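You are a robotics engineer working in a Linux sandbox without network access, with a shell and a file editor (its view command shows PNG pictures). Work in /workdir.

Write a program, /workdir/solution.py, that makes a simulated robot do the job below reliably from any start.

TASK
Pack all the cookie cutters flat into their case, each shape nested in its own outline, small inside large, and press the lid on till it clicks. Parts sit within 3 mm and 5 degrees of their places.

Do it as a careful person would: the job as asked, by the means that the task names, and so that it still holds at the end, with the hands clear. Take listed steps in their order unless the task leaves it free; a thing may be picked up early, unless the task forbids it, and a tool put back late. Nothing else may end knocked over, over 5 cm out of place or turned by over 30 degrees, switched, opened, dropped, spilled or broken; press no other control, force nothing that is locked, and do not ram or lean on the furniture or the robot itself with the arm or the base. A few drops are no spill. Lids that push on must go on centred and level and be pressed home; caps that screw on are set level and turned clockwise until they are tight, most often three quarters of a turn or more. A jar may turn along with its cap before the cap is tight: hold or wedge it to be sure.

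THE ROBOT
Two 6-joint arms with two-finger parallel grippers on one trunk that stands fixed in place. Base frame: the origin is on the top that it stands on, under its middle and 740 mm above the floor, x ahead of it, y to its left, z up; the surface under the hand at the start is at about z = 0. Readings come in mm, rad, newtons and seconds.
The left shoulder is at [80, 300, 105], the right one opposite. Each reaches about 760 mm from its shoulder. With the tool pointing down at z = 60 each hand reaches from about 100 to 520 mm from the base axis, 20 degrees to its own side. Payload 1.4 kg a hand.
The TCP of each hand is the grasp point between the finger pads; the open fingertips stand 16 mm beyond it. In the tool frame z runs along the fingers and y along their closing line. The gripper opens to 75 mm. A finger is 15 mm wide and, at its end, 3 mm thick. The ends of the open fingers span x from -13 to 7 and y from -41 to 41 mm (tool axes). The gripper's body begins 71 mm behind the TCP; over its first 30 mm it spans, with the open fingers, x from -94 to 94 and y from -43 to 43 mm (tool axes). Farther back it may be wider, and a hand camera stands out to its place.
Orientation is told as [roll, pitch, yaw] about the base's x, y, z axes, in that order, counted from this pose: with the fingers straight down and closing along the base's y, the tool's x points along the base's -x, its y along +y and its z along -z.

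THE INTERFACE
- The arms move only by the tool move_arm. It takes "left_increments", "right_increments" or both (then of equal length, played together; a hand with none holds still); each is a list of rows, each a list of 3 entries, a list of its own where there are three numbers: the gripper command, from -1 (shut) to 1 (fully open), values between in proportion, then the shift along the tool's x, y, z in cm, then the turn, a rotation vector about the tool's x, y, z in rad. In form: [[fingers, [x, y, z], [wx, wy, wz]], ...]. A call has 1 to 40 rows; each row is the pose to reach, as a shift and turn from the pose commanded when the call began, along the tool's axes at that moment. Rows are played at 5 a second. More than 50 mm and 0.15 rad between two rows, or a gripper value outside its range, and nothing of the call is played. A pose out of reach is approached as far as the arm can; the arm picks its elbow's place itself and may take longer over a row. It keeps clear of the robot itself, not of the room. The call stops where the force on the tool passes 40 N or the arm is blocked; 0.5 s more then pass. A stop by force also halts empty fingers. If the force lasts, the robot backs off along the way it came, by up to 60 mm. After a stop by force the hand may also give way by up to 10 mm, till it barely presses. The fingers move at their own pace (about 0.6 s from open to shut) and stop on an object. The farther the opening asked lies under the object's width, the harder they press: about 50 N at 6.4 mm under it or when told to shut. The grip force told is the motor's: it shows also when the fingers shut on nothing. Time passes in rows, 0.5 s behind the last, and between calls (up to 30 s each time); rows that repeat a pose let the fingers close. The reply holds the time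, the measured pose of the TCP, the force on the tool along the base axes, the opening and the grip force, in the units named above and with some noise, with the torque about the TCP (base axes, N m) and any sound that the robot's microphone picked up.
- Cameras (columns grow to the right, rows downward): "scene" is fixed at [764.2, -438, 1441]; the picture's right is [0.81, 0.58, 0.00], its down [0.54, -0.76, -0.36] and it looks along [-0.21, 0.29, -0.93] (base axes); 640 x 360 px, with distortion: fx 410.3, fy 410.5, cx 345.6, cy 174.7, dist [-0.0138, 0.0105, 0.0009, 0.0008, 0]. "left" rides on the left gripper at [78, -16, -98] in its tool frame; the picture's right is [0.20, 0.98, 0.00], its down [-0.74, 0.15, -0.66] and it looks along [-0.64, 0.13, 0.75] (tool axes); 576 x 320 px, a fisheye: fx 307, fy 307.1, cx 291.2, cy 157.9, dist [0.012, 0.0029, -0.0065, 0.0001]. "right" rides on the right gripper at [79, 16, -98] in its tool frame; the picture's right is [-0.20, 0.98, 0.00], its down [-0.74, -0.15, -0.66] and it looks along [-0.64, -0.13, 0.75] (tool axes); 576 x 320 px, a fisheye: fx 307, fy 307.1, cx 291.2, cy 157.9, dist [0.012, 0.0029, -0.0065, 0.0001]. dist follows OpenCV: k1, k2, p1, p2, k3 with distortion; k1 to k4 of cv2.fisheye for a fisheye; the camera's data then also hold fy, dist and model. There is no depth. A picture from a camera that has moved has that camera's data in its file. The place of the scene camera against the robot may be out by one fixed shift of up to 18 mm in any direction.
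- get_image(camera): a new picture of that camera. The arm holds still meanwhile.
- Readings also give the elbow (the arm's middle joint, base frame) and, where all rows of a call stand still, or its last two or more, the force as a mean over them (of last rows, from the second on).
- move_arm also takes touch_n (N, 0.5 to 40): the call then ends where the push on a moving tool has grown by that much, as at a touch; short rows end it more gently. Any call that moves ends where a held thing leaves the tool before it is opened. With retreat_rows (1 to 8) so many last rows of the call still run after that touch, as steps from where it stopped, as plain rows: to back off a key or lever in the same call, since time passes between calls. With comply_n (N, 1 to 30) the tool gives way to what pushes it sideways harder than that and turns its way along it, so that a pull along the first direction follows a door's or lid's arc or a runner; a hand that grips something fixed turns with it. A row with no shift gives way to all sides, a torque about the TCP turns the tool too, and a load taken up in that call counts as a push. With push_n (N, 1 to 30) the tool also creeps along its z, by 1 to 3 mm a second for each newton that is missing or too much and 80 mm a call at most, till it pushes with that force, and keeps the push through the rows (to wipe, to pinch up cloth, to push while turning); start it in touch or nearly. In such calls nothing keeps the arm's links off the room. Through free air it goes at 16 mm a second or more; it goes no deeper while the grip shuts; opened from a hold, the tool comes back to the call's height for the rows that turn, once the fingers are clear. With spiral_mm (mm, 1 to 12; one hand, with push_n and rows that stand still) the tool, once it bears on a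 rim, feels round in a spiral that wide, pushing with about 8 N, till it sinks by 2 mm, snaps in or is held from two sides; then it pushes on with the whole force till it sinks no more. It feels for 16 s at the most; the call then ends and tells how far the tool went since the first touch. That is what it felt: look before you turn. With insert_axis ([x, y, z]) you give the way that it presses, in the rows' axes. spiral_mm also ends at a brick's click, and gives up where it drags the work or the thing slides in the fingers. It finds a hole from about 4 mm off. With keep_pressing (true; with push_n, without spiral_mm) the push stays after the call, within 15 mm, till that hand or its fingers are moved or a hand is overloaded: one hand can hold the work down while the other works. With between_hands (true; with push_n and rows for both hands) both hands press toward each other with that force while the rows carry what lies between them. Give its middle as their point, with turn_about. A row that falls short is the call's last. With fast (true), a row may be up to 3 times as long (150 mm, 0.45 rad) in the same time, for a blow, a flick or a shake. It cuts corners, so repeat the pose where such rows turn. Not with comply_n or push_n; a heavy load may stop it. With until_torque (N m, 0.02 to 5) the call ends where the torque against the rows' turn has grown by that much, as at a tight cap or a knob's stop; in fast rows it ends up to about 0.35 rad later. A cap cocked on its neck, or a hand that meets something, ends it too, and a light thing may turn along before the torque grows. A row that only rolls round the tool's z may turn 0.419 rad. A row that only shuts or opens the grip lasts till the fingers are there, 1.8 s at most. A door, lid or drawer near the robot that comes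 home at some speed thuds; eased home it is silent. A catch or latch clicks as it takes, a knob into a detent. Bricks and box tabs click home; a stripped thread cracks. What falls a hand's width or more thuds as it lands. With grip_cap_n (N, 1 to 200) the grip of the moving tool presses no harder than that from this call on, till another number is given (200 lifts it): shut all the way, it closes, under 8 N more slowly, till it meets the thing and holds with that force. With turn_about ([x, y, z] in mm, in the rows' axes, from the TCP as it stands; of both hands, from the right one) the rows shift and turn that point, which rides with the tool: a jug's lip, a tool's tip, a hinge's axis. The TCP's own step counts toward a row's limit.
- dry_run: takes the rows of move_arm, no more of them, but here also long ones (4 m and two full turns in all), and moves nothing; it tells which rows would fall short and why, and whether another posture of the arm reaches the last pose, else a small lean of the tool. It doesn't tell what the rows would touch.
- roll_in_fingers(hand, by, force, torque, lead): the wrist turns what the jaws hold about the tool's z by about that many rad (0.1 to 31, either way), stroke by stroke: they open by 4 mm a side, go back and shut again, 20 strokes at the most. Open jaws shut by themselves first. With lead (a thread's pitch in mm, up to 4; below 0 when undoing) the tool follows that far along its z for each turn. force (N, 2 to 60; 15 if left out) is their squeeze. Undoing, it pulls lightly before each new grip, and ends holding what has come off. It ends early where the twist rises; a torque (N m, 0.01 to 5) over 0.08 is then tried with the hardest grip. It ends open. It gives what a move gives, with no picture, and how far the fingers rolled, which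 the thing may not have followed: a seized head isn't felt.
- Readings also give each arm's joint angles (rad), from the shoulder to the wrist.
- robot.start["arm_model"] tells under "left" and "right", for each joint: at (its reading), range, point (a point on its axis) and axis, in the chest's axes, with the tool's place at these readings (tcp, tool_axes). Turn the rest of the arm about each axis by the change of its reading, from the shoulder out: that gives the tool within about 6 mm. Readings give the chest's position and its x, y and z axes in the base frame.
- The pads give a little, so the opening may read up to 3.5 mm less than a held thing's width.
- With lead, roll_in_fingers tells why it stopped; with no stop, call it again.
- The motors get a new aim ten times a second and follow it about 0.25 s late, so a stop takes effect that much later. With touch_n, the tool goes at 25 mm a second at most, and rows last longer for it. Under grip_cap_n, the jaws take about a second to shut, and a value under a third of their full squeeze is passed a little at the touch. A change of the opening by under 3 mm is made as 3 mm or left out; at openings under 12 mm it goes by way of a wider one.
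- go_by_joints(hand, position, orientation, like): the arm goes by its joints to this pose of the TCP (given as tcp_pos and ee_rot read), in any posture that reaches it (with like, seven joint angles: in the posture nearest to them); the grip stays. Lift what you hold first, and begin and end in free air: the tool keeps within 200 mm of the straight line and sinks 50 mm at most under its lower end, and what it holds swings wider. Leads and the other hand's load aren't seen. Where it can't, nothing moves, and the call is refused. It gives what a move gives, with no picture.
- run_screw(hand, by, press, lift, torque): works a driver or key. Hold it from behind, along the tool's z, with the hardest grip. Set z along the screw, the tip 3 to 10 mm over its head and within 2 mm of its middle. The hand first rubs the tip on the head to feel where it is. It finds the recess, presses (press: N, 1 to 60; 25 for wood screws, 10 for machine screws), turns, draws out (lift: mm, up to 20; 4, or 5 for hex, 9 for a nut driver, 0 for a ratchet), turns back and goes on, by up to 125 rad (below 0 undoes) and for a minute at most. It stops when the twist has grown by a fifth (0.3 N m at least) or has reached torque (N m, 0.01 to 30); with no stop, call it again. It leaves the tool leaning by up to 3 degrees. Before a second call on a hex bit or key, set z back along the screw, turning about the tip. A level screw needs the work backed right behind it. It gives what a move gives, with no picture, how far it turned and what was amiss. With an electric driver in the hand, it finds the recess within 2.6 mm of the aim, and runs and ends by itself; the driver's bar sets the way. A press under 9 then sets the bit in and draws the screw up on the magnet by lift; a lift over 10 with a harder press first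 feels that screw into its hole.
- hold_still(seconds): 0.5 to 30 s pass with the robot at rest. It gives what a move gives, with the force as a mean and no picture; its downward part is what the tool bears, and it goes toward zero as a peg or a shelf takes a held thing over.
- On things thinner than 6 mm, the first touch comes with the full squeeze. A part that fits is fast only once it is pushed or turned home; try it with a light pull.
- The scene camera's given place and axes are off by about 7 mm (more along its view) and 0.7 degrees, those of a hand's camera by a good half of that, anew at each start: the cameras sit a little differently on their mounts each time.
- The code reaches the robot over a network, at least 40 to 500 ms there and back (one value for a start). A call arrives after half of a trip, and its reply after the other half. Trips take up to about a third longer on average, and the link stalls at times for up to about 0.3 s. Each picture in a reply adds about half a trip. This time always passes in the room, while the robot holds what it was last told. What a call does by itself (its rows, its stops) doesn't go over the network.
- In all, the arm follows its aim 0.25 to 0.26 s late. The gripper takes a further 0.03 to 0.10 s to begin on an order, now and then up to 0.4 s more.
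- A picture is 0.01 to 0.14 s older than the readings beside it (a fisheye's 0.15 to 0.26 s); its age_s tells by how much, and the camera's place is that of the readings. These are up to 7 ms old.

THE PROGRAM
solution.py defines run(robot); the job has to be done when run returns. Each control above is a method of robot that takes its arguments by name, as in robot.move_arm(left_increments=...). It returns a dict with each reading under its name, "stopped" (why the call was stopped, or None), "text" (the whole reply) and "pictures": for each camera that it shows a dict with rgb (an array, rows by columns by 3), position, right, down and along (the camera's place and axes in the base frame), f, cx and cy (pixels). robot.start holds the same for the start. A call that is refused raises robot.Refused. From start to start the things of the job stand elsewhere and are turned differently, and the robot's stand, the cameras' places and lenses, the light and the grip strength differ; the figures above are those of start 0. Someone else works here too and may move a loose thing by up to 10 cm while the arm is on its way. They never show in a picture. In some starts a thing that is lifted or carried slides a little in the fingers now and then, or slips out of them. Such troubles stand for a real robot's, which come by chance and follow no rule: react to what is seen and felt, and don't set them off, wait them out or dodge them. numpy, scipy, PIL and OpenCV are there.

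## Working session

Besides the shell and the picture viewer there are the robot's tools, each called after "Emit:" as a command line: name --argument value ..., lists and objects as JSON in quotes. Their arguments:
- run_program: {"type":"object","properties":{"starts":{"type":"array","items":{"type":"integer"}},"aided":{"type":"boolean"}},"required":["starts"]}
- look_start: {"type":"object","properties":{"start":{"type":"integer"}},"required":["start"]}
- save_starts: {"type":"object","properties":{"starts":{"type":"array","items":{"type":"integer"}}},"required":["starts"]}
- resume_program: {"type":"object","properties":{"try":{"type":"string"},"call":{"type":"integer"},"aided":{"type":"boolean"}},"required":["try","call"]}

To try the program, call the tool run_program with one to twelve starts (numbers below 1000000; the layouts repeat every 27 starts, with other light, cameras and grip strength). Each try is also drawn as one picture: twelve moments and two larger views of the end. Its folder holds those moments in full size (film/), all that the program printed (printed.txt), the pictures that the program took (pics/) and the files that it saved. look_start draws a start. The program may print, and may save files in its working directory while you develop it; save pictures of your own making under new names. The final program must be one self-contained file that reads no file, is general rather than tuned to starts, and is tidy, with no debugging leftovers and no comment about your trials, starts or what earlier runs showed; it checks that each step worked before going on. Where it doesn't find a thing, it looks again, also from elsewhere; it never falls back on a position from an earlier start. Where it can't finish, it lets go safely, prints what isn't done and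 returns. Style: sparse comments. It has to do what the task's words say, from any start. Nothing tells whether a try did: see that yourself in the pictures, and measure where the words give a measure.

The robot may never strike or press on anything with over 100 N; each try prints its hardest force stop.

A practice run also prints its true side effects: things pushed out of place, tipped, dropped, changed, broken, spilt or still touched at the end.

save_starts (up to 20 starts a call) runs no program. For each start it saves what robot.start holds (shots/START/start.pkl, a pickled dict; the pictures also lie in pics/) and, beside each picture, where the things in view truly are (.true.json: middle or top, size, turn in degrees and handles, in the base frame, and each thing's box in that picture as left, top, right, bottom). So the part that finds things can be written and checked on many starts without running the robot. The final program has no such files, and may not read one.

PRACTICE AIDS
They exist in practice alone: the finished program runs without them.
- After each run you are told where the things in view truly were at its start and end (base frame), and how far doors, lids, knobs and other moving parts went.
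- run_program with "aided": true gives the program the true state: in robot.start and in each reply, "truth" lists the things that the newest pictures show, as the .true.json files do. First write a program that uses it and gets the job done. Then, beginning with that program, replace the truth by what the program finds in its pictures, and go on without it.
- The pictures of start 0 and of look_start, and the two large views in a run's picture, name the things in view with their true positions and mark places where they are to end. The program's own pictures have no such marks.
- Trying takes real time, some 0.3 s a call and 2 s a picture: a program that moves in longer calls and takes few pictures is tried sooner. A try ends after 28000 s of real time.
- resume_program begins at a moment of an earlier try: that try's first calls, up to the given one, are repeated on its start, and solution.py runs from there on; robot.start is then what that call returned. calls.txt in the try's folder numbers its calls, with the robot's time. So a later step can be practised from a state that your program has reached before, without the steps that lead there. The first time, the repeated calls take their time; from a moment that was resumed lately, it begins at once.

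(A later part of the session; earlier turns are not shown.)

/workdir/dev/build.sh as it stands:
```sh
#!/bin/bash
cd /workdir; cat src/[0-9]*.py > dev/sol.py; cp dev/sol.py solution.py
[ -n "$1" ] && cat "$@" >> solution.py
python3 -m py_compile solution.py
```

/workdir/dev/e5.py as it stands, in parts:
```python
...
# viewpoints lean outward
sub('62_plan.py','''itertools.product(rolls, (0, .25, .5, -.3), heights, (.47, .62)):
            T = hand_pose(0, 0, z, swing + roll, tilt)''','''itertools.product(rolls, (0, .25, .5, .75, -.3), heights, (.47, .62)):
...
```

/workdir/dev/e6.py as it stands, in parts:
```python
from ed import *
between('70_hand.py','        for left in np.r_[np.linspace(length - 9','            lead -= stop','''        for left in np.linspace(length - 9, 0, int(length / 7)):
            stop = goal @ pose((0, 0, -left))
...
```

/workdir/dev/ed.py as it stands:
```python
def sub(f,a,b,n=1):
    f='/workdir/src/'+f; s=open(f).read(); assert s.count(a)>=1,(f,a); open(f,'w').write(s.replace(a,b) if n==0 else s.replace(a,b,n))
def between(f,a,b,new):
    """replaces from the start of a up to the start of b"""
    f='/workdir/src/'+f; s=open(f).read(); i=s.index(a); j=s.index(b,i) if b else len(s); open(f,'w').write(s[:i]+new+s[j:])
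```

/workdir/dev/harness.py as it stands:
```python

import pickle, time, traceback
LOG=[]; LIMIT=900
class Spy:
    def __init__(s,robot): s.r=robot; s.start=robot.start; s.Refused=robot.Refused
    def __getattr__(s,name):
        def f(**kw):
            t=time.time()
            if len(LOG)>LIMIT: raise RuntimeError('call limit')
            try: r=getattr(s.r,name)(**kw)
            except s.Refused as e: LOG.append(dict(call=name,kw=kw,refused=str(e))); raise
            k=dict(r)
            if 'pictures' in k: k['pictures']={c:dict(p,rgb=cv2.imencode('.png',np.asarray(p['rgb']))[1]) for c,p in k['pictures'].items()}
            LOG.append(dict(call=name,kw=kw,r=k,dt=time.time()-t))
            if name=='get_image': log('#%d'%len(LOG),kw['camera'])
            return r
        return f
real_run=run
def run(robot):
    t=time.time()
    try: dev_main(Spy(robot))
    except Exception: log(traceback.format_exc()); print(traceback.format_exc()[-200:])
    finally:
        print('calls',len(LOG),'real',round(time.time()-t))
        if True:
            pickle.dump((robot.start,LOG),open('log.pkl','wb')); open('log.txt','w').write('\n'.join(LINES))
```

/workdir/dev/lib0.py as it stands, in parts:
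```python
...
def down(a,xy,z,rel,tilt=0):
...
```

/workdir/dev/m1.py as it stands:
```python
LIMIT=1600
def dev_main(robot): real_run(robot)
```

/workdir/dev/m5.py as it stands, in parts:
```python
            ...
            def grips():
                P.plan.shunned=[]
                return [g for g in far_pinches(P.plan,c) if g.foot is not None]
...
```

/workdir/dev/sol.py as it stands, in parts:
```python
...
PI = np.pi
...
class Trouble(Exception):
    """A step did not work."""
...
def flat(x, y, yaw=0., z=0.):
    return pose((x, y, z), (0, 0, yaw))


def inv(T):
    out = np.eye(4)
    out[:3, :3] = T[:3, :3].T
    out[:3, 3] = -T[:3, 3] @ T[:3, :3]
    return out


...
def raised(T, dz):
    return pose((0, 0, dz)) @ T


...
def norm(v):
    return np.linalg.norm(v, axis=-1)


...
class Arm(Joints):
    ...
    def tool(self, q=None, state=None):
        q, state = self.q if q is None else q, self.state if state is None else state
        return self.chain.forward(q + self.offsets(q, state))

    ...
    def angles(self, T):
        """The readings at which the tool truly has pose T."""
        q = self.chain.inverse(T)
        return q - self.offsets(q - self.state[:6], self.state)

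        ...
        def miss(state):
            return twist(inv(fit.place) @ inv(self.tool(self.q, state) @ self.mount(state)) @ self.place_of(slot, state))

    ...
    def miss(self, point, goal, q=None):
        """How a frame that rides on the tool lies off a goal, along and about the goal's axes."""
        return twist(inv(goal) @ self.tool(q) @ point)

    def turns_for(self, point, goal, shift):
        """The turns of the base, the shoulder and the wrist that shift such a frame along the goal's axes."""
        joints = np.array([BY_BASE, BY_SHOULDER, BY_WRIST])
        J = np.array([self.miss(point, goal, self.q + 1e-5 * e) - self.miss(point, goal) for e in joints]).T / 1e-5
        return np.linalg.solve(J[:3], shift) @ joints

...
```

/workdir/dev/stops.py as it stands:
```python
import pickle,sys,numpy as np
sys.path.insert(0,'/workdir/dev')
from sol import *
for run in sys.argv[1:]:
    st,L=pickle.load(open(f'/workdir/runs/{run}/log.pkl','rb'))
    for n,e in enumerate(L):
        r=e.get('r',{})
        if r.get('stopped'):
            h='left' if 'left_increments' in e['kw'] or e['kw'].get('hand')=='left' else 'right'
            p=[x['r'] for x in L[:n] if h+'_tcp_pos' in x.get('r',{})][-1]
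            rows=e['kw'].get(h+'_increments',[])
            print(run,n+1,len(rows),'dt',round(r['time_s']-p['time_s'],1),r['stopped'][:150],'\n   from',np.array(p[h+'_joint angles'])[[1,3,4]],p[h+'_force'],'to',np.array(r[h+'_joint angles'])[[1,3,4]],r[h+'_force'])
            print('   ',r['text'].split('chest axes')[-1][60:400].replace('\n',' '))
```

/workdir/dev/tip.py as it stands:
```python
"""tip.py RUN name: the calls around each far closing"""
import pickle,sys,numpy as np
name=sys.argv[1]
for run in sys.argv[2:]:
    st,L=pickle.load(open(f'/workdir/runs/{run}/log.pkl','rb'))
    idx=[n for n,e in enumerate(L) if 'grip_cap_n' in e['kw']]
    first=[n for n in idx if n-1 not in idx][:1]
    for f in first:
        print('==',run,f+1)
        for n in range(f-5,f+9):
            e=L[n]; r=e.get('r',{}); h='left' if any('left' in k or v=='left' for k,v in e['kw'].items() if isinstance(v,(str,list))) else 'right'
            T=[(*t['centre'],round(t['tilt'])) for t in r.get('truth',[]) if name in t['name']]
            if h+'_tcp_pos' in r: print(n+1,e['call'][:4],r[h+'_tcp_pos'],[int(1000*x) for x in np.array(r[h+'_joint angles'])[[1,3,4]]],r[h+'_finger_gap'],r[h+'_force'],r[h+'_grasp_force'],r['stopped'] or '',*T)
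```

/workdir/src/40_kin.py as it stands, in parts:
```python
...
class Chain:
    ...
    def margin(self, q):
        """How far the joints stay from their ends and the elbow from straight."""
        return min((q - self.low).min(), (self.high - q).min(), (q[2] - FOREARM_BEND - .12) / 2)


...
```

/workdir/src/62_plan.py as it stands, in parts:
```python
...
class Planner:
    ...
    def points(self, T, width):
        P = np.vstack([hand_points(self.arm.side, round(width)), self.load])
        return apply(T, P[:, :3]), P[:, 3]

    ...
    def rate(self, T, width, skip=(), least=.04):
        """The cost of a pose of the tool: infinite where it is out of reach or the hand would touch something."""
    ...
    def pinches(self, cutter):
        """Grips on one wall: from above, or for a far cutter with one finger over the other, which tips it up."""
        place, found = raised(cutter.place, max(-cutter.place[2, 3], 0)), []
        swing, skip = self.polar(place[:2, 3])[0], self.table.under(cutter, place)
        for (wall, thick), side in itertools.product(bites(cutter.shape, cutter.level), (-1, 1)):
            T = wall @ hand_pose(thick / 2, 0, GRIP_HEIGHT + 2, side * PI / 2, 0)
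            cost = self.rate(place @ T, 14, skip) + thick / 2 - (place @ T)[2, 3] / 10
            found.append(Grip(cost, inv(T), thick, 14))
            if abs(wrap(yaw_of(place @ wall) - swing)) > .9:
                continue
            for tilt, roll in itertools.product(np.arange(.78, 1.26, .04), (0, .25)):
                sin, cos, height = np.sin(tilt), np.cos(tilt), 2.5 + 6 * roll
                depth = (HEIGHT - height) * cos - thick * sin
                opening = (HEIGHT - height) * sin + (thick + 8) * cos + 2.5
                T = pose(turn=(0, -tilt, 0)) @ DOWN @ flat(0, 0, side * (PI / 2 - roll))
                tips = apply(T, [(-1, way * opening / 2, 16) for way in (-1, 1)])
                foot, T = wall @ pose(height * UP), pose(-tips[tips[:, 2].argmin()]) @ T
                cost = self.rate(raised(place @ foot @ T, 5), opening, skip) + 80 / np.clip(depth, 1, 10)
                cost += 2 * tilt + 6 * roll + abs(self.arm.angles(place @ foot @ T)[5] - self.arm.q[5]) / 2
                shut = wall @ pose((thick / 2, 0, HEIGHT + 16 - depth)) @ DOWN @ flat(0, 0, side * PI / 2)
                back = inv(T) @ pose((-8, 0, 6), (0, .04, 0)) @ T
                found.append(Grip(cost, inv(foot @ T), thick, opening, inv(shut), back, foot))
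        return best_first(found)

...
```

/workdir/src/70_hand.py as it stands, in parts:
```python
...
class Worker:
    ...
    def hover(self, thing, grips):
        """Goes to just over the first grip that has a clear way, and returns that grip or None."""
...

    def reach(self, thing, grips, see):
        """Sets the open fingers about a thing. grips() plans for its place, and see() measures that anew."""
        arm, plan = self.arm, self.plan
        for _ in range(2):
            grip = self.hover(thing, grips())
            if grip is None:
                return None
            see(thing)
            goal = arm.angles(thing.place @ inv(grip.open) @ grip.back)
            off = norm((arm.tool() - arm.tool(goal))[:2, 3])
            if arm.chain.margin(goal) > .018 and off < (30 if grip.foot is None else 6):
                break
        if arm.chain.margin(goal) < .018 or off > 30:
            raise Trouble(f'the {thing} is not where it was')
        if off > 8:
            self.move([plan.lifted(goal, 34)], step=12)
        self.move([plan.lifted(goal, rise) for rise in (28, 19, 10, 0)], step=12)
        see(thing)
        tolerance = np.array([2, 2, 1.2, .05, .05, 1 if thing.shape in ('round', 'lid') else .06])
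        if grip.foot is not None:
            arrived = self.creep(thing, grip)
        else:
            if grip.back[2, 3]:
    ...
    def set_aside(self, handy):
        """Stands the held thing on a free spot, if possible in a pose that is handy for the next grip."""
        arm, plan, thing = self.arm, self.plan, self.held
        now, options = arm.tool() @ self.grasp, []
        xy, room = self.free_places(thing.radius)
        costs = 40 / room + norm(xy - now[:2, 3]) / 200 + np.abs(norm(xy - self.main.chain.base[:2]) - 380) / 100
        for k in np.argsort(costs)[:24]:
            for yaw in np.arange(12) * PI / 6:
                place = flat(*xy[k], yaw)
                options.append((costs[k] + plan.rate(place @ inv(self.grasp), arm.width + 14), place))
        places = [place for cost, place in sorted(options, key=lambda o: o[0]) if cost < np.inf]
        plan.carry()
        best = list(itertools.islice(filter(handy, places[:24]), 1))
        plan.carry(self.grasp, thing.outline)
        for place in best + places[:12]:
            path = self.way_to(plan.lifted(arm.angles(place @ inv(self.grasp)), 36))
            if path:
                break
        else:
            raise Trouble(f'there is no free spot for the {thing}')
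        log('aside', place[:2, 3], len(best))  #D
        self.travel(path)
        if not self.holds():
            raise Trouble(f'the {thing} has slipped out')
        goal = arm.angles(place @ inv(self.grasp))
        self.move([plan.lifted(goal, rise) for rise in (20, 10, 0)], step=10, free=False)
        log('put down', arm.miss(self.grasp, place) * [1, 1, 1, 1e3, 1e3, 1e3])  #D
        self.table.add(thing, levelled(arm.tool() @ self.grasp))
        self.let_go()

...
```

```bash
cd /workdir/dev && cat > e1.py <<'EOF'
from ed import *
between('70_hand.py','    def reach(self, thing, grips, see):','        if off > 8:','''    def approach(self, thing, grip):
        """The joint angles at which the hovering tool comes down. For a far cutter the elbow stays as it is."""
        arm, goal = self.arm, thing.place @ inv(grip.open) @ grip.back
        if grip.foot is None:
            return arm.angles(goal)
        tip = grip.open @ grip.foot
        return arm.q + arm.turns_for(tip, goal @ tip, -arm.miss(tip, goal @ tip)[:3])

    def reach(self, thing, grips, see):
        """Sets the open fingers about a thing. grips() plans for its place, and see() measures that anew."""
        arm, plan = self.arm, self.plan
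        for attempt in range(2):
            grip = self.hover(thing, grips())
            if grip is None:
                return None
            see(thing)
            goal = self.approach(thing, grip)
            off = norm((arm.tool() - arm.tool(goal))[:2, 3])
            if arm.chain.margin(goal) > .018 and off < (30 if grip.foot is None else 7 + 8 * attempt):
                break
        else:
            raise Trouble(f'the {thing} is not where it was')
''')
sub('70_hand.py',"""        for k in np.argsort(costs)[:24]:
            for yaw in np.arange(12) * PI / 6:
                place = flat(*xy[k], yaw)
""","""        X, want = plan.points(inv(self.grasp), arm.width + 14)
        height = np.clip((want - X[:, 2])[:-len(plan.load)].max() + .5, 0, 7)
        for k in np.argsort(costs)[:24]:
            for yaw in np.arange(12) * PI / 6:
                place = flat(*xy[k], yaw, height)
""")
sub('62_plan.py',"""                cost = self.rate(raised(place @ foot @ T, 5), opening, skip) + 80 / np.clip(depth, 1, 10)
                cost += 2 * tilt + 6 * roll + abs(self.arm.angles(place @ foot @ T)[5] - self.arm.q[5]) / 2
""","""                q = self.arm.angles(place @ foot @ T)
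                cost = self.rate(raised(place @ foot @ T, 5), opening, skip) + 80 / np.clip(depth, 1, 10)
                cost += 2 * tilt + 6 * roll + abs(q[5] - self.arm.q[5]) / 2 + 200 * max(.62 - q[2], 0)
""")
EOF
PYTHONPATH=. python3 e1.py; cd ..; python3 dev/tip.py "medium star" 037_start103;  python3 dev/tip.py "small round" 037_start33 | tail -10; grep -E "^(held|take)" runs/037_start*/log.txt | grep -A1 take | cut -c1-140 | grep held
```

```text
== 037_start103 50
45 move [792.8, 384.6, 55.1] [1258, 627, 232] 25.2 [-2.0, -1.0, 2.6] 0.1  (810.0, 399.0, 11.0, 0)
46 move [792.1, 384.9, 53.4] [1257, 628, 239] 18.1 [-2.8, 0.2, 2.2] 0.3  (810.0, 399.0, 11.0, 0)
47 move [791.0, 384.4, 55.7] [1250, 632, 246] 18.1 [-3.1, -0.1, -1.0] 0.3  (809.0, 399.0, 11.0, 0)
48 move [788.4, 383.9, 55.3] [1246, 623, 281] 18.1 [4.6, -0.1, -1.3] 0.4  (805.0, 397.0, 11.0, 0)
49 move [784.7, 383.8, 54.8] [1234, 630, 307] 18.1 [-1.7, 0.2, -1.5] 1.4  (801.0, 397.0, 11.0, 0)
50 move [781.3, 383.7, 57.3] [1220, 634, 337] 4.1 [-5.7, -1.5, -0.5] 14.5  (797.0, 395.0, 24.0, 51)
51 move [779.3, 382.3, 113.3] [1129, 641, 363] 4.1 [2.6, 0.6, -1.3] 14.1  (798.0, 395.0, 78.0, 54)
54 move [573.3, 322.1, 101.6] [723, 972, 1000] 4.1 [8.5, 0.4, 1.1] 14.7  (563.0, 317.0, 64.0, 16)
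55 move [512.4, 300.5, 71.6] [630, 1199, 1220] 4.1 [5.3, 0.5, 0.5] 14.3  (493.0, 310.0, 44.0, 1)
56 go_b [512.2, 301.5, 70.3] [632, 1204, 1215] 4.1 [-1.2, 0.5, -0.6] 14.1  (493.0, 310.0, 44.0, 1)
58 move [515.3, 301.8, 38.8] [648, 1304, 1091] 4.1 [-0.3, 0.8, 0.8] 14.0  (496.0, 310.0, 13.0, 1)
44 move [769.7, -173.9, 25.7] [1223, 702, 278] 17.5 [-10.6, -1.8, 2.6] 0.5  (741.0, -325.0, 11.0, 0)
45 move [770.0, -175.2, 28.0] [1222, 698, 281] 17.5 [1.2, 0.0, -0.6] 1.0  (741.0, -325.0, 11.0, 0)
46 move [764.9, -176.0, 26.4] [1210, 705, 316] 17.1 [11.4, 1.5, 0.5] 0.1  (741.0, -325.0, 11.0, 0)
47 move [762.9, -175.8, 26.1] [1204, 707, 330] 17.1 [0.0, 0.4, -1.5] 0.1  (741.0, -325.0, 11.0, 0)
48 move [758.5, -176.9, 23.6] [1201, 703, 367] 3.5 [2.6, -0.1, -0.3] 20.5  (741.0, -325.0, 11.0, 0)
49 move [757.1, -178.1, 70.4] [1115, 719, 391] 3.5 [3.0, 0.1, -2.3] 20.3  (741.0, -325.0, 11.0, 0)
52 move [511.6, -369.8, 79.6] [665, 1107, 1100] 3.5 [7.8, -1.5, 0.8] 20.8  (741.0, -325.0, 11.0, 0)
53 move [436.9, -381.5, 59.8] [539, 1389, 1126] 3.5 [0.2, 0.1, 1.0] 21.3  (741.0, -325.0, 11.0, 0)
54 go_b [437.1, -380.9, 60.0] [538, 1388, 1126] 3.5 [-0.8, 0.3, 0.5] 21.1  (741.0, -325.0, 11.0, 0)
56 move [438.4, -381.7, 24.2] [574, 1477, 1004] 3.5 [-0.4, -1.0, 2.3] 21.0  (741.0, -325.0, 11.0, 0)
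runs/037_start103/log.txt:held 0.97 101 [   0.8   -3.7    1.9  -94.7  -24.3 -100. ]
runs/037_start30/log.txt:held 0.99 91 [   0.2    2.6    6.7 -111.5  -38.3  -43.9]
runs/037_start30/log.txt:held 0.96 55 [   0.7    0.7    8.7 -245.6 -111.2  -58.7]
runs/037_start33/log.txt:held 0.94 87 [ -2.1   3.7   5.5 -44.  -57.4  -1.7]
runs/037_start33/log.txt:held 0.96 53 [   0.1    3.     7.5 -196.8  -99.    30. ]
runs/037_start38/log.txt:held 0.99 135 [  0.2  -4.1   5.8 -95.9  -4.5  -0.5]
runs/037_start44/log.txt:held 0.97 59 [   0.1    1.1    8.4 -201.7 -102.5  136.1]
runs/037_start49/log.txt:held 0.07 6 [-12.4   1.6   4.3 -12.1  92.2  88.2]
runs/037_start57/log.txt:held 0.98 94 [   0.5    2.6    7.7 -146.1  -48.7  -60.5]
runs/037_start57/log.txt:held 0.98 55 [   0.6    0.5    7.9 -257.   -97.8   12.8]
runs/037_start71/log.txt:held 1.00 70 [  0.3  -0.4  10.6 268.4 -72.5 -50.6]
runs/037_start75/log.txt:held 1.00 68 [  0.4  -1.4  10.5 238.4 -92.3 -58.5]
```

```bash
cd /workdir && dev/build.sh dev/harness.py dev/m1.py && cp -r src src_bak_038
```

```text
(no output)
```

Emit:
run_program --starts '[56,57,60,69,76,58,59,62,64,65,71,75]' --aided true

```text
start 56: the program ran to its end; ended at 1241 s after 788 calls; force stops 0; side effects: none; picture: runs/038_start56/film.png
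truly, at the start (base frame, mm): large star cutter middle [250.0, 119.0, 11.0], turned -176.0 degrees; medium star cutter middle [527.0, 11.0, 11.0], turned -171.0 degrees; small star cutter middle [562.0, -84.0, 11.0], turned -107.0 degrees; large heart cutter middle [358.0, -500.0, 11.0], turned -63.0 degrees; medium heart cutter middle [327.0, 0.0, 11.0], turned -99.0 degrees; small heart cutter middle [349.0, -369.0, 11.0], turned 28.0 degrees; large round cutter middle [699.0, -522.0, 11.0], turned 41.0 degrees; medium round cutter middle [218.0, -321.0, 11.0], turned 50.0 degrees; small round cutter middle [497.0, -611.0, 11.0], turned -85.0 degrees; tiny round cutter middle [243.0, -214.0, 11.0], turned 21.0 degrees; large square cutter middle [526.0, -408.0, 11.0], turned 173.0 degrees; medium square cutter middle [208.0, -66.0, 11.0], turned -147.0 degrees; small square cutter middle [434.0, 27.0, 11.0], turned -71.0 degrees; cutter case lid middle [742.0, -263.0, 21.0], turned 69.0 degrees; cookie cutter case middle [438.0, -198.0, 18.0], turned -45.0 degrees
truly, at the end (base frame, mm): large star cutter middle [435.0, -134.0, 19.0], turned 100.0 degrees; medium star cutter middle [438.0, -131.0, 19.0], turned 27.0 degrees; small star cutter middle [441.0, -134.0, 19.0], turned -118.0 degrees; medium heart cutter middle [503.0, -199.0, 19.0], turned -46.0 degrees; small square cutter middle [440.0, -262.0, 19.0], turned -45.0 degrees; cutter case lid middle [438.0, -198.0, 48.0], turned 45.0 degrees; cookie cutter case middle [438.0, -198.0, 18.0], turned -45.0 degrees
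Trying again: the arm was stopped.
The lid has slipped out of the fingers.
Trying again: the fingers did not get down beside the lid.
The cutters are packed and the lid has clicked shut.
calls 788 real 1714

start 57: the program ran to its end; ended at 820 s after 684 calls; force stops 0; side effects: none; picture: runs/038_start57/film.png
truly, at the start (base frame, mm): large star cutter middle [362.0, 130.0, 11.0], turned 155.0 degrees; medium star cutter middle [127.0, -39.0, 11.0], turned -95.0 degrees; small star cutter middle [327.0, -364.0, 11.0], turned 94.0 degrees; large heart cutter middle [425.0, -616.0, 11.0], turned -151.0 degrees; medium heart cutter middle [245.0, -151.0, 11.0], turned -132.0 degrees; small heart cutter middle [498.0, -462.0, 11.0], turned -113.0 degrees; large round cutter middle [788.0, -521.0, 11.0], turned 0.0 degrees; medium round cutter middle [206.0, -248.0, 11.0], turned -38.0 degrees; small round cutter middle [753.0, -373.0, 11.0], turned -32.0 degrees; tiny round cutter middle [228.0, -63.0, 11.0], turned -61.0 degrees; large square cutter middle [278.0, -294.0, 11.0], turned 119.0 degrees; medium square cutter middle [425.0, 10.0, 11.0], turned -146.0 degrees; small square cutter middle [485.0, -52.0, 11.0], turned -9.0 degrees; cutter case lid middle [807.0, -121.0, 21.0], turned 89.0 degrees; cookie cutter case middle [438.0, -198.0, 18.0], turned -45.0 degrees
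truly, at the end (base frame, mm): large star cutter middle [436.0, -135.0, 19.0], turned 99.0 degrees; small round cutter middle [375.0, -197.0, 19.0], turned -72.0 degrees; medium square cutter middle [440.0, -262.0, 19.0], turned -135.0 degrees; small square cutter middle [439.0, -262.0, 19.0], turned -135.0 degrees; cutter case lid middle [438.0, -198.0, 48.0], turned 45.0 degrees; cookie cutter case middle [438.0, -198.0, 18.0], turned -45.0 degrees
The cutters are packed and the lid has clicked shut.
calls 684 real 1272

start 60: the program ran to its end; ended at 1944 s after 1285 calls; force stops 3, the hardest at 41 N; side effects: none; picture: runs/038_start60/film.png
truly, at the start (base frame, mm): large star cutter middle [73.0, -132.0, 11.0], turned 39.0 degrees; medium star cutter middle [333.0, -105.0, 11.0], turned -92.0 degrees; small star cutter middle [485.0, 115.0, 11.0], turned -56.0 degrees; large heart cutter middle [614.0, -233.0, 11.0], turned -57.0 degrees; medium heart cutter middle [257.0, 14.0, 11.0], turned 72.0 degrees; small heart cutter middle [517.0, -244.0, 11.0], turned 140.0 degrees; large round cutter middle [803.0, -160.0, 11.0], turned 114.0 degrees; medium round cutter middle [422.0, -275.0, 11.0], turned 130.0 degrees; small round cutter middle [741.0, -325.0, 11.0], turned 137.0 degrees; tiny round cutter middle [257.0, -59.0, 11.0], turned -163.0 degrees; large square cutter middle [489.0, 215.0, 11.0], turned 108.0 degrees; medium square cutter middle [334.0, -383.0, 11.0], turned -94.0 degrees; small square cutter middle [255.0, 188.0, 11.0], turned 112.0 degrees; cutter case lid middle [793.0, 60.0, 21.0], turned 30.0 degrees; cookie cutter case middle [500.0, -80.0, 18.0], turned 0.0 degrees
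truly, at the end (base frame, mm): large star cutter middle [453.0, -38.0, 19.0], turned 144.0 degrees; medium star cutter middle [456.0, -32.0, 19.0], turned 0.0 degrees; small star cutter middle [454.0, -35.0, 19.0], turned 72.0 degrees; large heart cutter middle [546.0, -34.0, 19.0], turned 0.0 degrees; medium heart cutter middle [545.0, -34.0, 19.0], turned 0.0 degrees; small heart cutter middle [545.0, -34.0, 19.0], turned -1.0 degrees; large round cutter middle [455.0, -125.0, 19.0], turned 150.0 degrees; medium round cutter middle [456.0, -125.0, 19.0], turned -93.0 degrees; small round cutter middle [455.0, -125.0, 19.0], turned 50.0 degrees; tiny round cutter middle [456.0, -125.0, 19.0], turned 14.0 degrees; large square cutter middle [544.0, -126.0, 19.0], turned -90.0 degrees; medium square cutter middle [545.0, -125.0, 19.0], turned 179.0 degrees; small square cutter middle [546.0, -125.0, 19.0], turned 0.0 degrees; cutter case lid middle [793.0, 60.0, 21.0], turned 30.0 degrees; cookie cutter case middle [500.0, -80.0, 18.0], turned 0.0 degrees
Trying again: the medium heart cutter does not go in.
Trying again: the arm was stopped.
Trying again: the arm was stopped.
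Trying again: the arm was stopped.
Trying again: the arm was stopped.
Trying again: the arm was stopped.
Trying again: the arm was stopped.
Trying again: the arm was stopped.
Trying again: the arm was stopped.
Trying again: the arm was stopped.
Trying again: the arm was stopped.
Trying again: the arm was stopped.
Not done, as the arm was stopped. Not packed: none. The lid is not on.
calls 1285 real 2442

start 69: the program ran to its end; ended at 937 s after 596 calls; force stops 0; side effects: none; picture: runs/038_start69/film.png
truly, at the start (base frame, mm): large star cutter middle [547.0, -532.0, 11.0], turned 31.0 degrees; medium star cutter middle [315.0, -512.0, 11.0], turned 141.0 degrees; small star cutter middle [333.0, -126.0, 11.0], turned -75.0 degrees; large heart cutter middle [109.0, -92.0, 11.0], turned -140.0 degrees; medium heart cutter middle [647.0, -440.0, 11.0], turned -88.0 degrees; small heart cutter middle [130.0, -206.0, 11.0], turned 59.0 degrees; large round cutter middle [101.0, 117.0, 11.0], turned -3.0 degrees; medium round cutter middle [395.0, -390.0, 11.0], turned -76.0 degrees; small round cutter middle [206.0, -487.0, 11.0], turned -4.0 degrees; tiny round cutter middle [534.0, -390.0, 11.0], turned -166.0 degrees; large square cutter middle [224.0, -76.0, 11.0], turned -24.0 degrees; medium square cutter middle [395.0, -181.0, 11.0], turned -111.0 degrees; small square cutter middle [382.0, -550.0, 11.0], turned -7.0 degrees; cutter case lid middle [-120.0, -189.0, 21.0], turned -111.0 degrees; cookie cutter case middle [269.0, -297.0, 18.0], turned 135.0 degrees
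truly, at the end (base frame, mm): large star cutter middle [547.0, -532.0, 11.0], turned 31.0 degrees; medium star cutter middle [267.0, -360.0, 19.0], turned 63.0 degrees; small star cutter middle [268.0, -363.0, 19.0], turned 135.0 degrees; large heart cutter middle [109.0, -92.0, 11.0], turned -140.0 degrees; medium heart cutter middle [203.0, -298.0, 19.0], turned 134.0 degrees; small heart cutter middle [204.0, -297.0, 19.0], turned 135.0 degrees; large round cutter middle [101.0, 117.0, 11.0], turned -3.0 degrees; medium round cutter middle [333.0, -296.0, 19.0], turned -151.0 degrees; small round cutter middle [333.0, -296.0, 19.0], turned -35.0 degrees; tiny round cutter middle [333.0, -297.0, 19.0], turned 162.0 degrees; large square cutter middle [268.0, -233.0, 19.0], turned 45.0 degrees; medium square cutter middle [269.0, -233.0, 19.0], turned -135.0 degrees; small square cutter middle [271.0, -232.0, 19.0], turned 45.0 degrees; cutter case lid middle [-120.0, -189.0, 21.0], turned -111.0 degrees; cookie cutter case middle [269.0, -297.0, 18.0], turned 135.0 degrees
Trying again: the small round cutter is not where it was.
Trying again: the arm was stopped.
Trying again: the arm was stopped.
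Trying again: the arm was stopped.
Trying again: the arm was stopped.
Trying again: the arm was stopped.
Trying again: the arm was stopped.
Trying again: the arm was stopped.
Trying again: the arm was stopped.
Trying again: the arm was stopped.
Not done, as the arm was stopped. Not packed: large star, large heart, large round. The lid is not on.
calls 596 real 1305

start 76: the program ran to its end; ended at 1086 s after 771 calls; force stops 0; side effects: none; picture: runs/038_start76/film.png
truly, at the start (base frame, mm): large star cutter middle [447.0, 402.0, 11.0], turned -68.0 degrees; medium star cutter middle [810.0, 399.0, 11.0], turned -127.0 degrees; small star cutter middle [329.0, 562.0, 11.0], turned 144.0 degrees; large heart cutter middle [259.0, 48.0, 11.0], turned -115.0 degrees; medium heart cutter middle [294.0, 465.0, 11.0], turned -93.0 degrees; small heart cutter middle [140.0, 77.0, 11.0], turned 127.0 degrees; large round cutter middle [113.0, -78.0, 11.0], turned 87.0 degrees; medium round cutter middle [468.0, 70.0, 11.0], turned 104.0 degrees; small round cutter middle [227.0, 273.0, 11.0], turned 154.0 degrees; tiny round cutter middle [626.0, 355.0, 11.0], turned -177.0 degrees; large square cutter middle [188.0, 170.0, 11.0], turned -68.0 degrees; medium square cutter middle [605.0, 223.0, 11.0], turned 62.0 degrees; small square cutter middle [273.0, 367.0, 11.0], turned 180.0 degrees; cutter case lid middle [388.0, -206.0, 21.0], turned 71.0 degrees; cookie cutter case middle [368.0, 198.0, 18.0], turned -135.0 degrees
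truly, at the end (base frame, mm): cutter case lid middle [368.0, 198.0, 48.0], turned 45.0 degrees; cookie cutter case middle [368.0, 198.0, 18.0], turned -135.0 degrees
Trying again: the fingers did not get down beside the medium square cutter.
Trying again: the fingers did not get down beside the medium square cutter.
Trying again: the medium star cutter does not show in the fingers.
The medium star cutter has slipped out of the fingers.
The cutters are packed and the lid has clicked shut.
calls 771 real 1593

start 58: the program ran to its end; ended at 881 s after 749 calls; force stops 0; side effects: none; picture: runs/038_start58/film.png
truly, at the start (base frame, mm): large star cutter middle [240.0, 155.0, 11.0], turned 57.0 degrees; medium star cutter middle [317.0, -90.0, 11.0], turned -100.0 degrees; small star cutter middle [160.0, -113.0, 11.0], turned 60.0 degrees; large heart cutter middle [386.0, -583.0, 11.0], turned 50.0 degrees; medium heart cutter middle [320.0, 37.0, 11.0], turned -115.0 degrees; small heart cutter middle [657.0, -461.0, 11.0], turned 0.0 degrees; large round cutter middle [467.0, -430.0, 11.0], turned -29.0 degrees; medium round cutter middle [210.0, 48.0, 11.0], turned -177.0 degrees; small round cutter middle [563.0, -486.0, 11.0], turned -153.0 degrees; tiny round cutter middle [216.0, -278.0, 11.0], turned 83.0 degrees; large square cutter middle [619.0, -305.0, 11.0], turned 127.0 degrees; medium square cutter middle [514.0, -60.0, 11.0], turned -156.0 degrees; small square cutter middle [578.0, -30.0, 11.0], turned -30.0 degrees; cutter case lid middle [736.0, -189.0, 21.0], turned -134.0 degrees
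truly, at the end (base frame, mm): large star cutter middle [436.0, -132.0, 19.0], turned 26.0 degrees; medium heart cutter middle [503.0, -198.0, 19.0], turned -45.0 degrees; medium square cutter middle [440.0, -262.0, 19.0], turned 135.0 degrees; small square cutter middle [439.0, -262.0, 19.0], turned 135.0 degrees; cutter case lid middle [438.0, -198.0, 48.0], turned -135.0 degrees; cookie cutter case middle [438.0, -198.0, 18.0], turned -45.0 degrees
The cutters are packed and the lid has clicked shut.
calls 749 real 1357

start 59: the program ran to its end; ended at 2254 s after 1601 calls; force stops 0; side effects: none; picture: runs/038_start59/film.png
truly, at the start (base frame, mm): large star cutter middle [104.0, 96.0, 11.0], turned -38.0 degrees; medium star cutter middle [197.0, 108.0, 11.0], turned -48.0 degrees; small star cutter middle [428.0, 202.0, 11.0], turned -29.0 degrees; large heart cutter middle [293.0, -328.0, 11.0], turned 124.0 degrees; medium heart cutter middle [220.0, 12.0, 11.0], turned 4.0 degrees; small heart cutter middle [535.0, -23.0, 11.0], turned -62.0 degrees; large round cutter middle [380.0, -513.0, 11.0], turned 33.0 degrees; medium round cutter middle [214.0, -285.0, 11.0], turned -39.0 degrees; small round cutter middle [544.0, -289.0, 11.0], turned -28.0 degrees; tiny round cutter middle [146.0, -239.0, 11.0], turned -107.0 degrees; large square cutter middle [598.0, -428.0, 11.0], turned -106.0 degrees; medium square cutter middle [60.0, -142.0, 11.0], turned 44.0 degrees; small square cutter middle [457.0, 77.0, 11.0], turned 118.0 degrees; cutter case lid middle [721.0, -90.0, 21.0], turned 75.0 degrees; cookie cutter case middle [368.0, -127.0, 18.0], turned -45.0 degrees
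truly, at the end (base frame, mm): large star cutter middle [104.0, 96.0, 11.0], turned -38.0 degrees; medium star cutter middle [197.0, 108.0, 11.0], turned -48.0 degrees; small star cutter middle [287.0, 39.0, 14.0], turned -145.0 degrees; large heart cutter middle [293.0, -328.0, 11.0], turned 124.0 degrees; medium heart cutter middle [227.0, 30.0, 11.0], turned 3.0 degrees; small heart cutter middle [432.0, -128.0, 19.0], turned -45.0 degrees; large round cutter middle [380.0, -513.0, 11.0], turned 33.0 degrees; medium round cutter middle [426.0, -368.0, 11.0], turned -46.0 degrees; small round cutter middle [304.0, -128.0, 19.0], turned -67.0 degrees; tiny round cutter middle [304.0, -127.0, 19.0], turned -156.0 degrees; large square cutter middle [598.0, -428.0, 11.0], turned -106.0 degrees; medium square cutter middle [60.0, -142.0, 11.0], turned 44.0 degrees; small square cutter middle [368.0, -191.0, 19.0], turned 44.0 degrees; cutter case lid middle [721.0, -90.0, 21.0], turned 75.0 degrees; cookie cutter case middle [368.0, -127.0, 18.0], turned -45.0 degrees
Trying again: the arm was stopped.
Trying again: the case is not where it was.
Trying again: the case is not where it was.
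Trying again: the case is not where it was.
Trying again: the small star cutter does not show in the fingers.
Trying again: the small star cutter is not where it was.
Trying again: the arm was stopped.
Trying again: the arm was stopped.
Trying again: the arm was stopped.
Trying again: the arm was stopped.
Trying again: the arm was stopped.
Trying again: the arm was stopped.
Trying again: the arm was stopped.
Trying again: the arm was stopped.
Trying again: the arm was stopped.
Trying again: the arm was stopped.
~~~~~~^^^^^^^^^^^^^^^^^^
  File "solution.py", line 2296, in f
    if len(LOG)>LIMIT: raise RuntimeError('call limit')
                       ^^^^^^^^^^^^^^^^^^^^^^^^^^^^^^^^
RuntimeError: call limit

calls 1601 real 2636

start 62: the program ran to its end; ended at 940 s after 754 calls; force stops 0; side effects: none; picture: runs/038_start62/film.png
truly, at the start (base frame, mm): large star cutter middle [347.0, -1.0, 11.0], turned 52.0 degrees; medium star cutter middle [262.0, -32.0, 11.0], turned 135.0 degrees; small star cutter middle [286.0, 76.0, 11.0], turned -178.0 degrees; large heart cutter middle [297.0, -387.0, 11.0], turned 46.0 degrees; medium heart cutter middle [174.0, 128.0, 11.0], turned 104.0 degrees; small heart cutter middle [453.0, -341.0, 11.0], turned -124.0 degrees; large round cutter middle [628.0, -424.0, 11.0], turned 51.0 degrees; medium round cutter middle [182.0, -357.0, 11.0], turned 153.0 degrees; small round cutter middle [755.0, -249.0, 11.0], turned 61.0 degrees; tiny round cutter middle [175.0, -92.0, 11.0], turned 44.0 degrees; large square cutter middle [551.0, -383.0, 11.0], turned -62.0 degrees; medium square cutter middle [150.0, -161.0, 11.0], turned 102.0 degrees; small square cutter middle [228.0, 38.0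, 11.0], turned -168.0 degrees; cutter case lid middle [681.0, -60.0, 21.0], turned -38.0 degrees; cookie cutter case middle [368.0, -198.0, 18.0], turned -45.0 degrees
truly, at the end (base frame, mm): large star cutter middle [370.0, -133.0, 19.0], turned -46.0 degrees; small star cutter middle [368.0, -134.0, 19.0], turned 99.0 degrees; small round cutter middle [304.0, -195.0, 19.0], turned 10.0 degrees; cutter case lid middle [368.0, -198.0, 48.0], turned -135.0 degrees
Trying again: the arm was stopped.
Trying again: the small square cutter is not on its seat.
The cutters are packed and the lid has clicked shut.
calls 754 real 1444

start 64: the program ran to its end; ended at 1223 s after 895 calls; force stops 0; side effects: none; picture: runs/038_start64/film.png
truly, at the start (base frame, mm): large star cutter middle [237.0, 108.0, 11.0], turned -69.0 degrees; medium star cutter middle [253.0, -218.0, 11.0], turned -123.0 degrees; small star cutter middle [430.0, 23.0, 11.0], turned -77.0 degrees; large heart cutter middle [543.0, -349.0, 11.0], turned -152.0 degrees; medium heart cutter middle [513.0, -69.0, 11.0], turned 150.0 degrees; small heart cutter middle [566.0, 0.0, 11.0], turned 61.0 degrees; large round cutter middle [734.0, -546.0, 11.0], turned 82.0 degrees; medium round cutter middle [299.0, -389.0, 11.0], turned 68.0 degrees; small round cutter middle [435.0, -495.0, 11.0], turned 180.0 degrees; tiny round cutter middle [302.0, -92.0, 11.0], turned 95.0 degrees; large square cutter middle [363.0, -335.0, 11.0], turned 63.0 degrees; medium square cutter middle [143.0, -267.0, 11.0], turned 49.0 degrees; small square cutter middle [373.0, -12.0, 11.0], turned -151.0 degrees; cutter case lid middle [791.0, -276.0, 21.0], turned 71.0 degrees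; cookie cutter case middle [438.0, -198.0, 18.0], turned -45.0 degrees
truly, at the end (base frame, mm): large star cutter middle [441.0, -135.0, 19.0], turned -118.0 degrees; small star cutter middle [441.0, -135.0, 19.0], turned -117.0 degrees; medium heart cutter middle [503.0, -198.0, 19.0], turned -44.0 degrees; small heart cutter middle [503.0, -197.0, 19.0], turned -44.0 degrees; small square cutter middle [439.0, -262.0, 19.0], turned -135.0 degrees; cutter case lid middle [438.0, -198.0, 48.0], turned 45.0 degrees; cookie cutter case middle [438.0, -198.0, 18.0], turned -45.0 degrees
Trying again: the small round cutter sits too badly in the fingers.
Trying again: the small heart cutter is not where it was.
Trying again: the small heart cutter does not show in the fingers.
The cutters are packed and the lid has clicked shut.
calls 895 real 1735

start 65: the program ran to its end; ended at 820 s after 711 calls; force stops 0; side effects: none; picture: runs/038_start65/film.png
truly, at the start (base frame, mm): large star cutter middle [286.0, -135.0, 11.0], turned 78.0 degrees; medium star cutter middle [464.0, -5.0, 11.0], turned 52.0 degrees; small star cutter middle [333.0, -317.0, 11.0], turned -15.0 degrees; large heart cutter middle [438.0, -568.0, 11.0], turned 149.0 degrees; medium heart cutter middle [305.0, -10.0, 11.0], turned 41.0 degrees; small heart cutter middle [535.0, -356.0, 11.0], turned -33.0 degrees; large round cutter middle [375.0, -432.0, 11.0], turned -51.0 degrees; medium round cutter middle [183.0, 113.0, 11.0], turned -87.0 degrees; small round cutter middle [602.0, -572.0, 11.0], turned 81.0 degrees; tiny round cutter middle [142.0, -172.0, 11.0], turned 82.0 degrees; large square cutter middle [762.0, -436.0, 11.0], turned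 13.0 degrees; medium square cutter middle [171.0, -239.0, 11.0], turned -49.0 degrees; small square cutter middle [198.0, -73.0, 11.0], turned -29.0 degrees; cutter case lid middle [781.0, -172.0, 21.0], turned -168.0 degrees; cookie cutter case middle [438.0, -198.0, 18.0], turned -45.0 degrees
truly, at the end (base frame, mm): medium star cutter middle [438.0, -132.0, 19.0], turned 27.0 degrees; medium heart cutter middle [503.0, -197.0, 19.0], turned -45.0 degrees; large square cutter middle [439.0, -261.0, 19.0], turned -136.0 degrees; cutter case lid middle [438.0, -198.0, 48.0], turned 135.0 degrees; cookie cutter case middle [438.0, -198.0, 18.0], turned -45.0 degrees
Trying again: the arm was stopped.
The cutters are packed and the lid has clicked shut.
calls 711 real 1341

start 71: the program ran to its end; ended at 1061 s after 934 calls; force stops 0; side effects: none; picture: runs/038_start71/film.png
truly, at the start (base frame, mm): large star cutter middle [414.0, 100.0, 11.0], turned 69.0 degrees; medium star cutter middle [283.0, -34.0, 11.0], turned -116.0 degrees; small star cutter middle [462.0, 26.0, 11.0], turned 117.0 degrees; large heart cutter middle [331.0, -354.0, 11.0], turned -33.0 degrees; medium heart cutter middle [363.0, 4.0, 11.0], turned -97.0 degrees; small heart cutter middle [642.0, -58.0, 11.0], turned -97.0 degrees; large round cutter middle [536.0, -340.0, 11.0], turned -67.0 degrees; medium round cutter middle [267.0, 84.0, 11.0], turned -62.0 degrees; small round cutter middle [801.0, -358.0, 11.0], turned 130.0 degrees; tiny round cutter middle [138.0, -160.0, 11.0], turned -28.0 degrees; large square cutter middle [388.0, -461.0, 11.0], turned -158.0 degrees; medium square cutter middle [95.0, -34.0, 11.0], turned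 -3.0 degrees; small square cutter middle [270.0, -171.0, 11.0], turned 171.0 degrees; cutter case lid middle [702.0, -578.0, 21.0], turned 35.0 degrees; cookie cutter case middle [438.0, -198.0, 18.0], turned -45.0 degrees
truly, at the end (base frame, mm): large star cutter middle [437.0, -132.0, 19.0], turned 27.0 degrees; small star cutter middle [442.0, -135.0, 19.0], turned -116.0 degrees; medium heart cutter middle [504.0, -196.0, 19.0], turned -45.0 degrees; small heart cutter middle [504.0, -197.0, 19.0], turned -46.0 degrees; medium round cutter middle [375.0, -197.0, 19.0], turned -110.0 degrees; small round cutter middle [376.0, -197.0, 19.0], turned 85.0 degrees; cutter case lid middle [438.0, -198.0, 48.0], turned 45.0 degrees; cookie cutter case middle [438.0, -198.0, 18.0], turned -45.0 degrees
Trying again: the medium round cutter does not go in.
Trying again: the medium round cutter could not be lined up.
The cutters are packed and the lid has clicked shut.
calls 934 real 1832

start 75: the program ran to its end; ended at 923 s after 695 calls; force stops 1, the hardest at 40 N; side effects: cc round large on the floor; picture: runs/038_start75/film.png
truly, at the start (base frame, mm): large star cutter middle [298.0, 212.0, 11.0], turned -75.0 degrees; medium star cutter middle [420.0, 6.0, 11.0], turned -90.0 degrees; small star cutter middle [473.0, -436.0, 11.0], turned 91.0 degrees; large heart cutter middle [423.0, -524.0, 11.0], turned -107.0 degrees; medium heart cutter middle [318.0, 23.0, 11.0], turned -150.0 degrees; small heart cutter middle [778.0, -365.0, 11.0], turned 75.0 degrees; large round cutter middle [708.0, -479.0, 11.0], turned -151.0 degrees; medium round cutter middle [272.0, -316.0, 11.0], turned 56.0 degrees; small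 round cutter middle [792.0, -263.0, 11.0], turned -28.0 degrees; tiny round cutter middle [60.0, -114.0, 11.0], turned 62.0 degrees; large square cutter middle [625.0, -396.0, 11.0], turned -24.0 degrees; medium square cutter middle [209.0, 106.0, 11.0], turned 25.0 degrees; small square cutter middle [281.0, -89.0, 11.0], turned -92.0 degrees; cutter case lid middle [700.0, -99.0, 21.0], turned -119.0 degrees; cookie cutter case middle [438.0, -198.0, 18.0], turned -45.0 degrees
truly, at the end (base frame, mm): large star cutter middle [436.0, -137.0, 19.0], turned 171.0 degrees; medium star cutter middle [440.0, -136.0, 19.0], turned -117.0 degrees; small star cutter middle [440.0, -132.0, 19.0], turned -45.0 degrees; large heart cutter middle [502.0, -198.0, 19.0], turned -46.0 degrees; medium heart cutter middle [502.0, -197.0, 19.0], turned -46.0 degrees; small heart cutter middle [503.0, -196.0, 19.0], turned -44.0 degrees; large round cutter middle [-81.0, 186.0, 30.0], turned 144.0 degrees; medium round cutter middle [451.0, -192.0, 30.0], turned -13.0 degrees; small round cutter middle [453.0, -198.0, 19.0], turned -112.0 degrees; tiny round cutter middle [451.0, -190.0, 22.0], turned -5.0 degrees; large square cutter middle [438.0, -262.0, 19.0], turned -45.0 degrees; medium square cutter middle [439.0, -261.0, 19.0], turned -45.0 degrees; small square cutter middle [439.0, -261.0, 19.0], turned -135.0 degrees; cutter case lid middle [700.0, -99.0, 21.0], turned -119.0 degrees; cookie cutter case middle [438.0, -198.0, 18.0], turned -45.0 degrees
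Trying again: the small star cutter is not where it was.
Trying again: the fingers did not get down beside the large square cutter.
Trying again: the fingers did not get down beside the large square cutter.
Trying again: there is no free spot for the large round cutter.
Trying again: there is no free spot for the large round cutter.
Trying again: there is no free spot for the large round cutter.
Trying again: there is no free spot for the large round cutter.
Trying again: there is no free spot for the large round cutter.
Trying again: there is no free spot for the large round cutter.
Trying again: there is no free spot for the large round cutter.
Trying again: there is no free spot for the large round cutter.
Trying again: there is no free spot for the large round cutter.
Trying again: there is no free spot for the large round cutter.
Trying again: there is no free spot for the large round cutter.
Not done, as there is no free spot for the large round cutter. Not packed: large round. The lid is not on.
calls 695 real 1343
```

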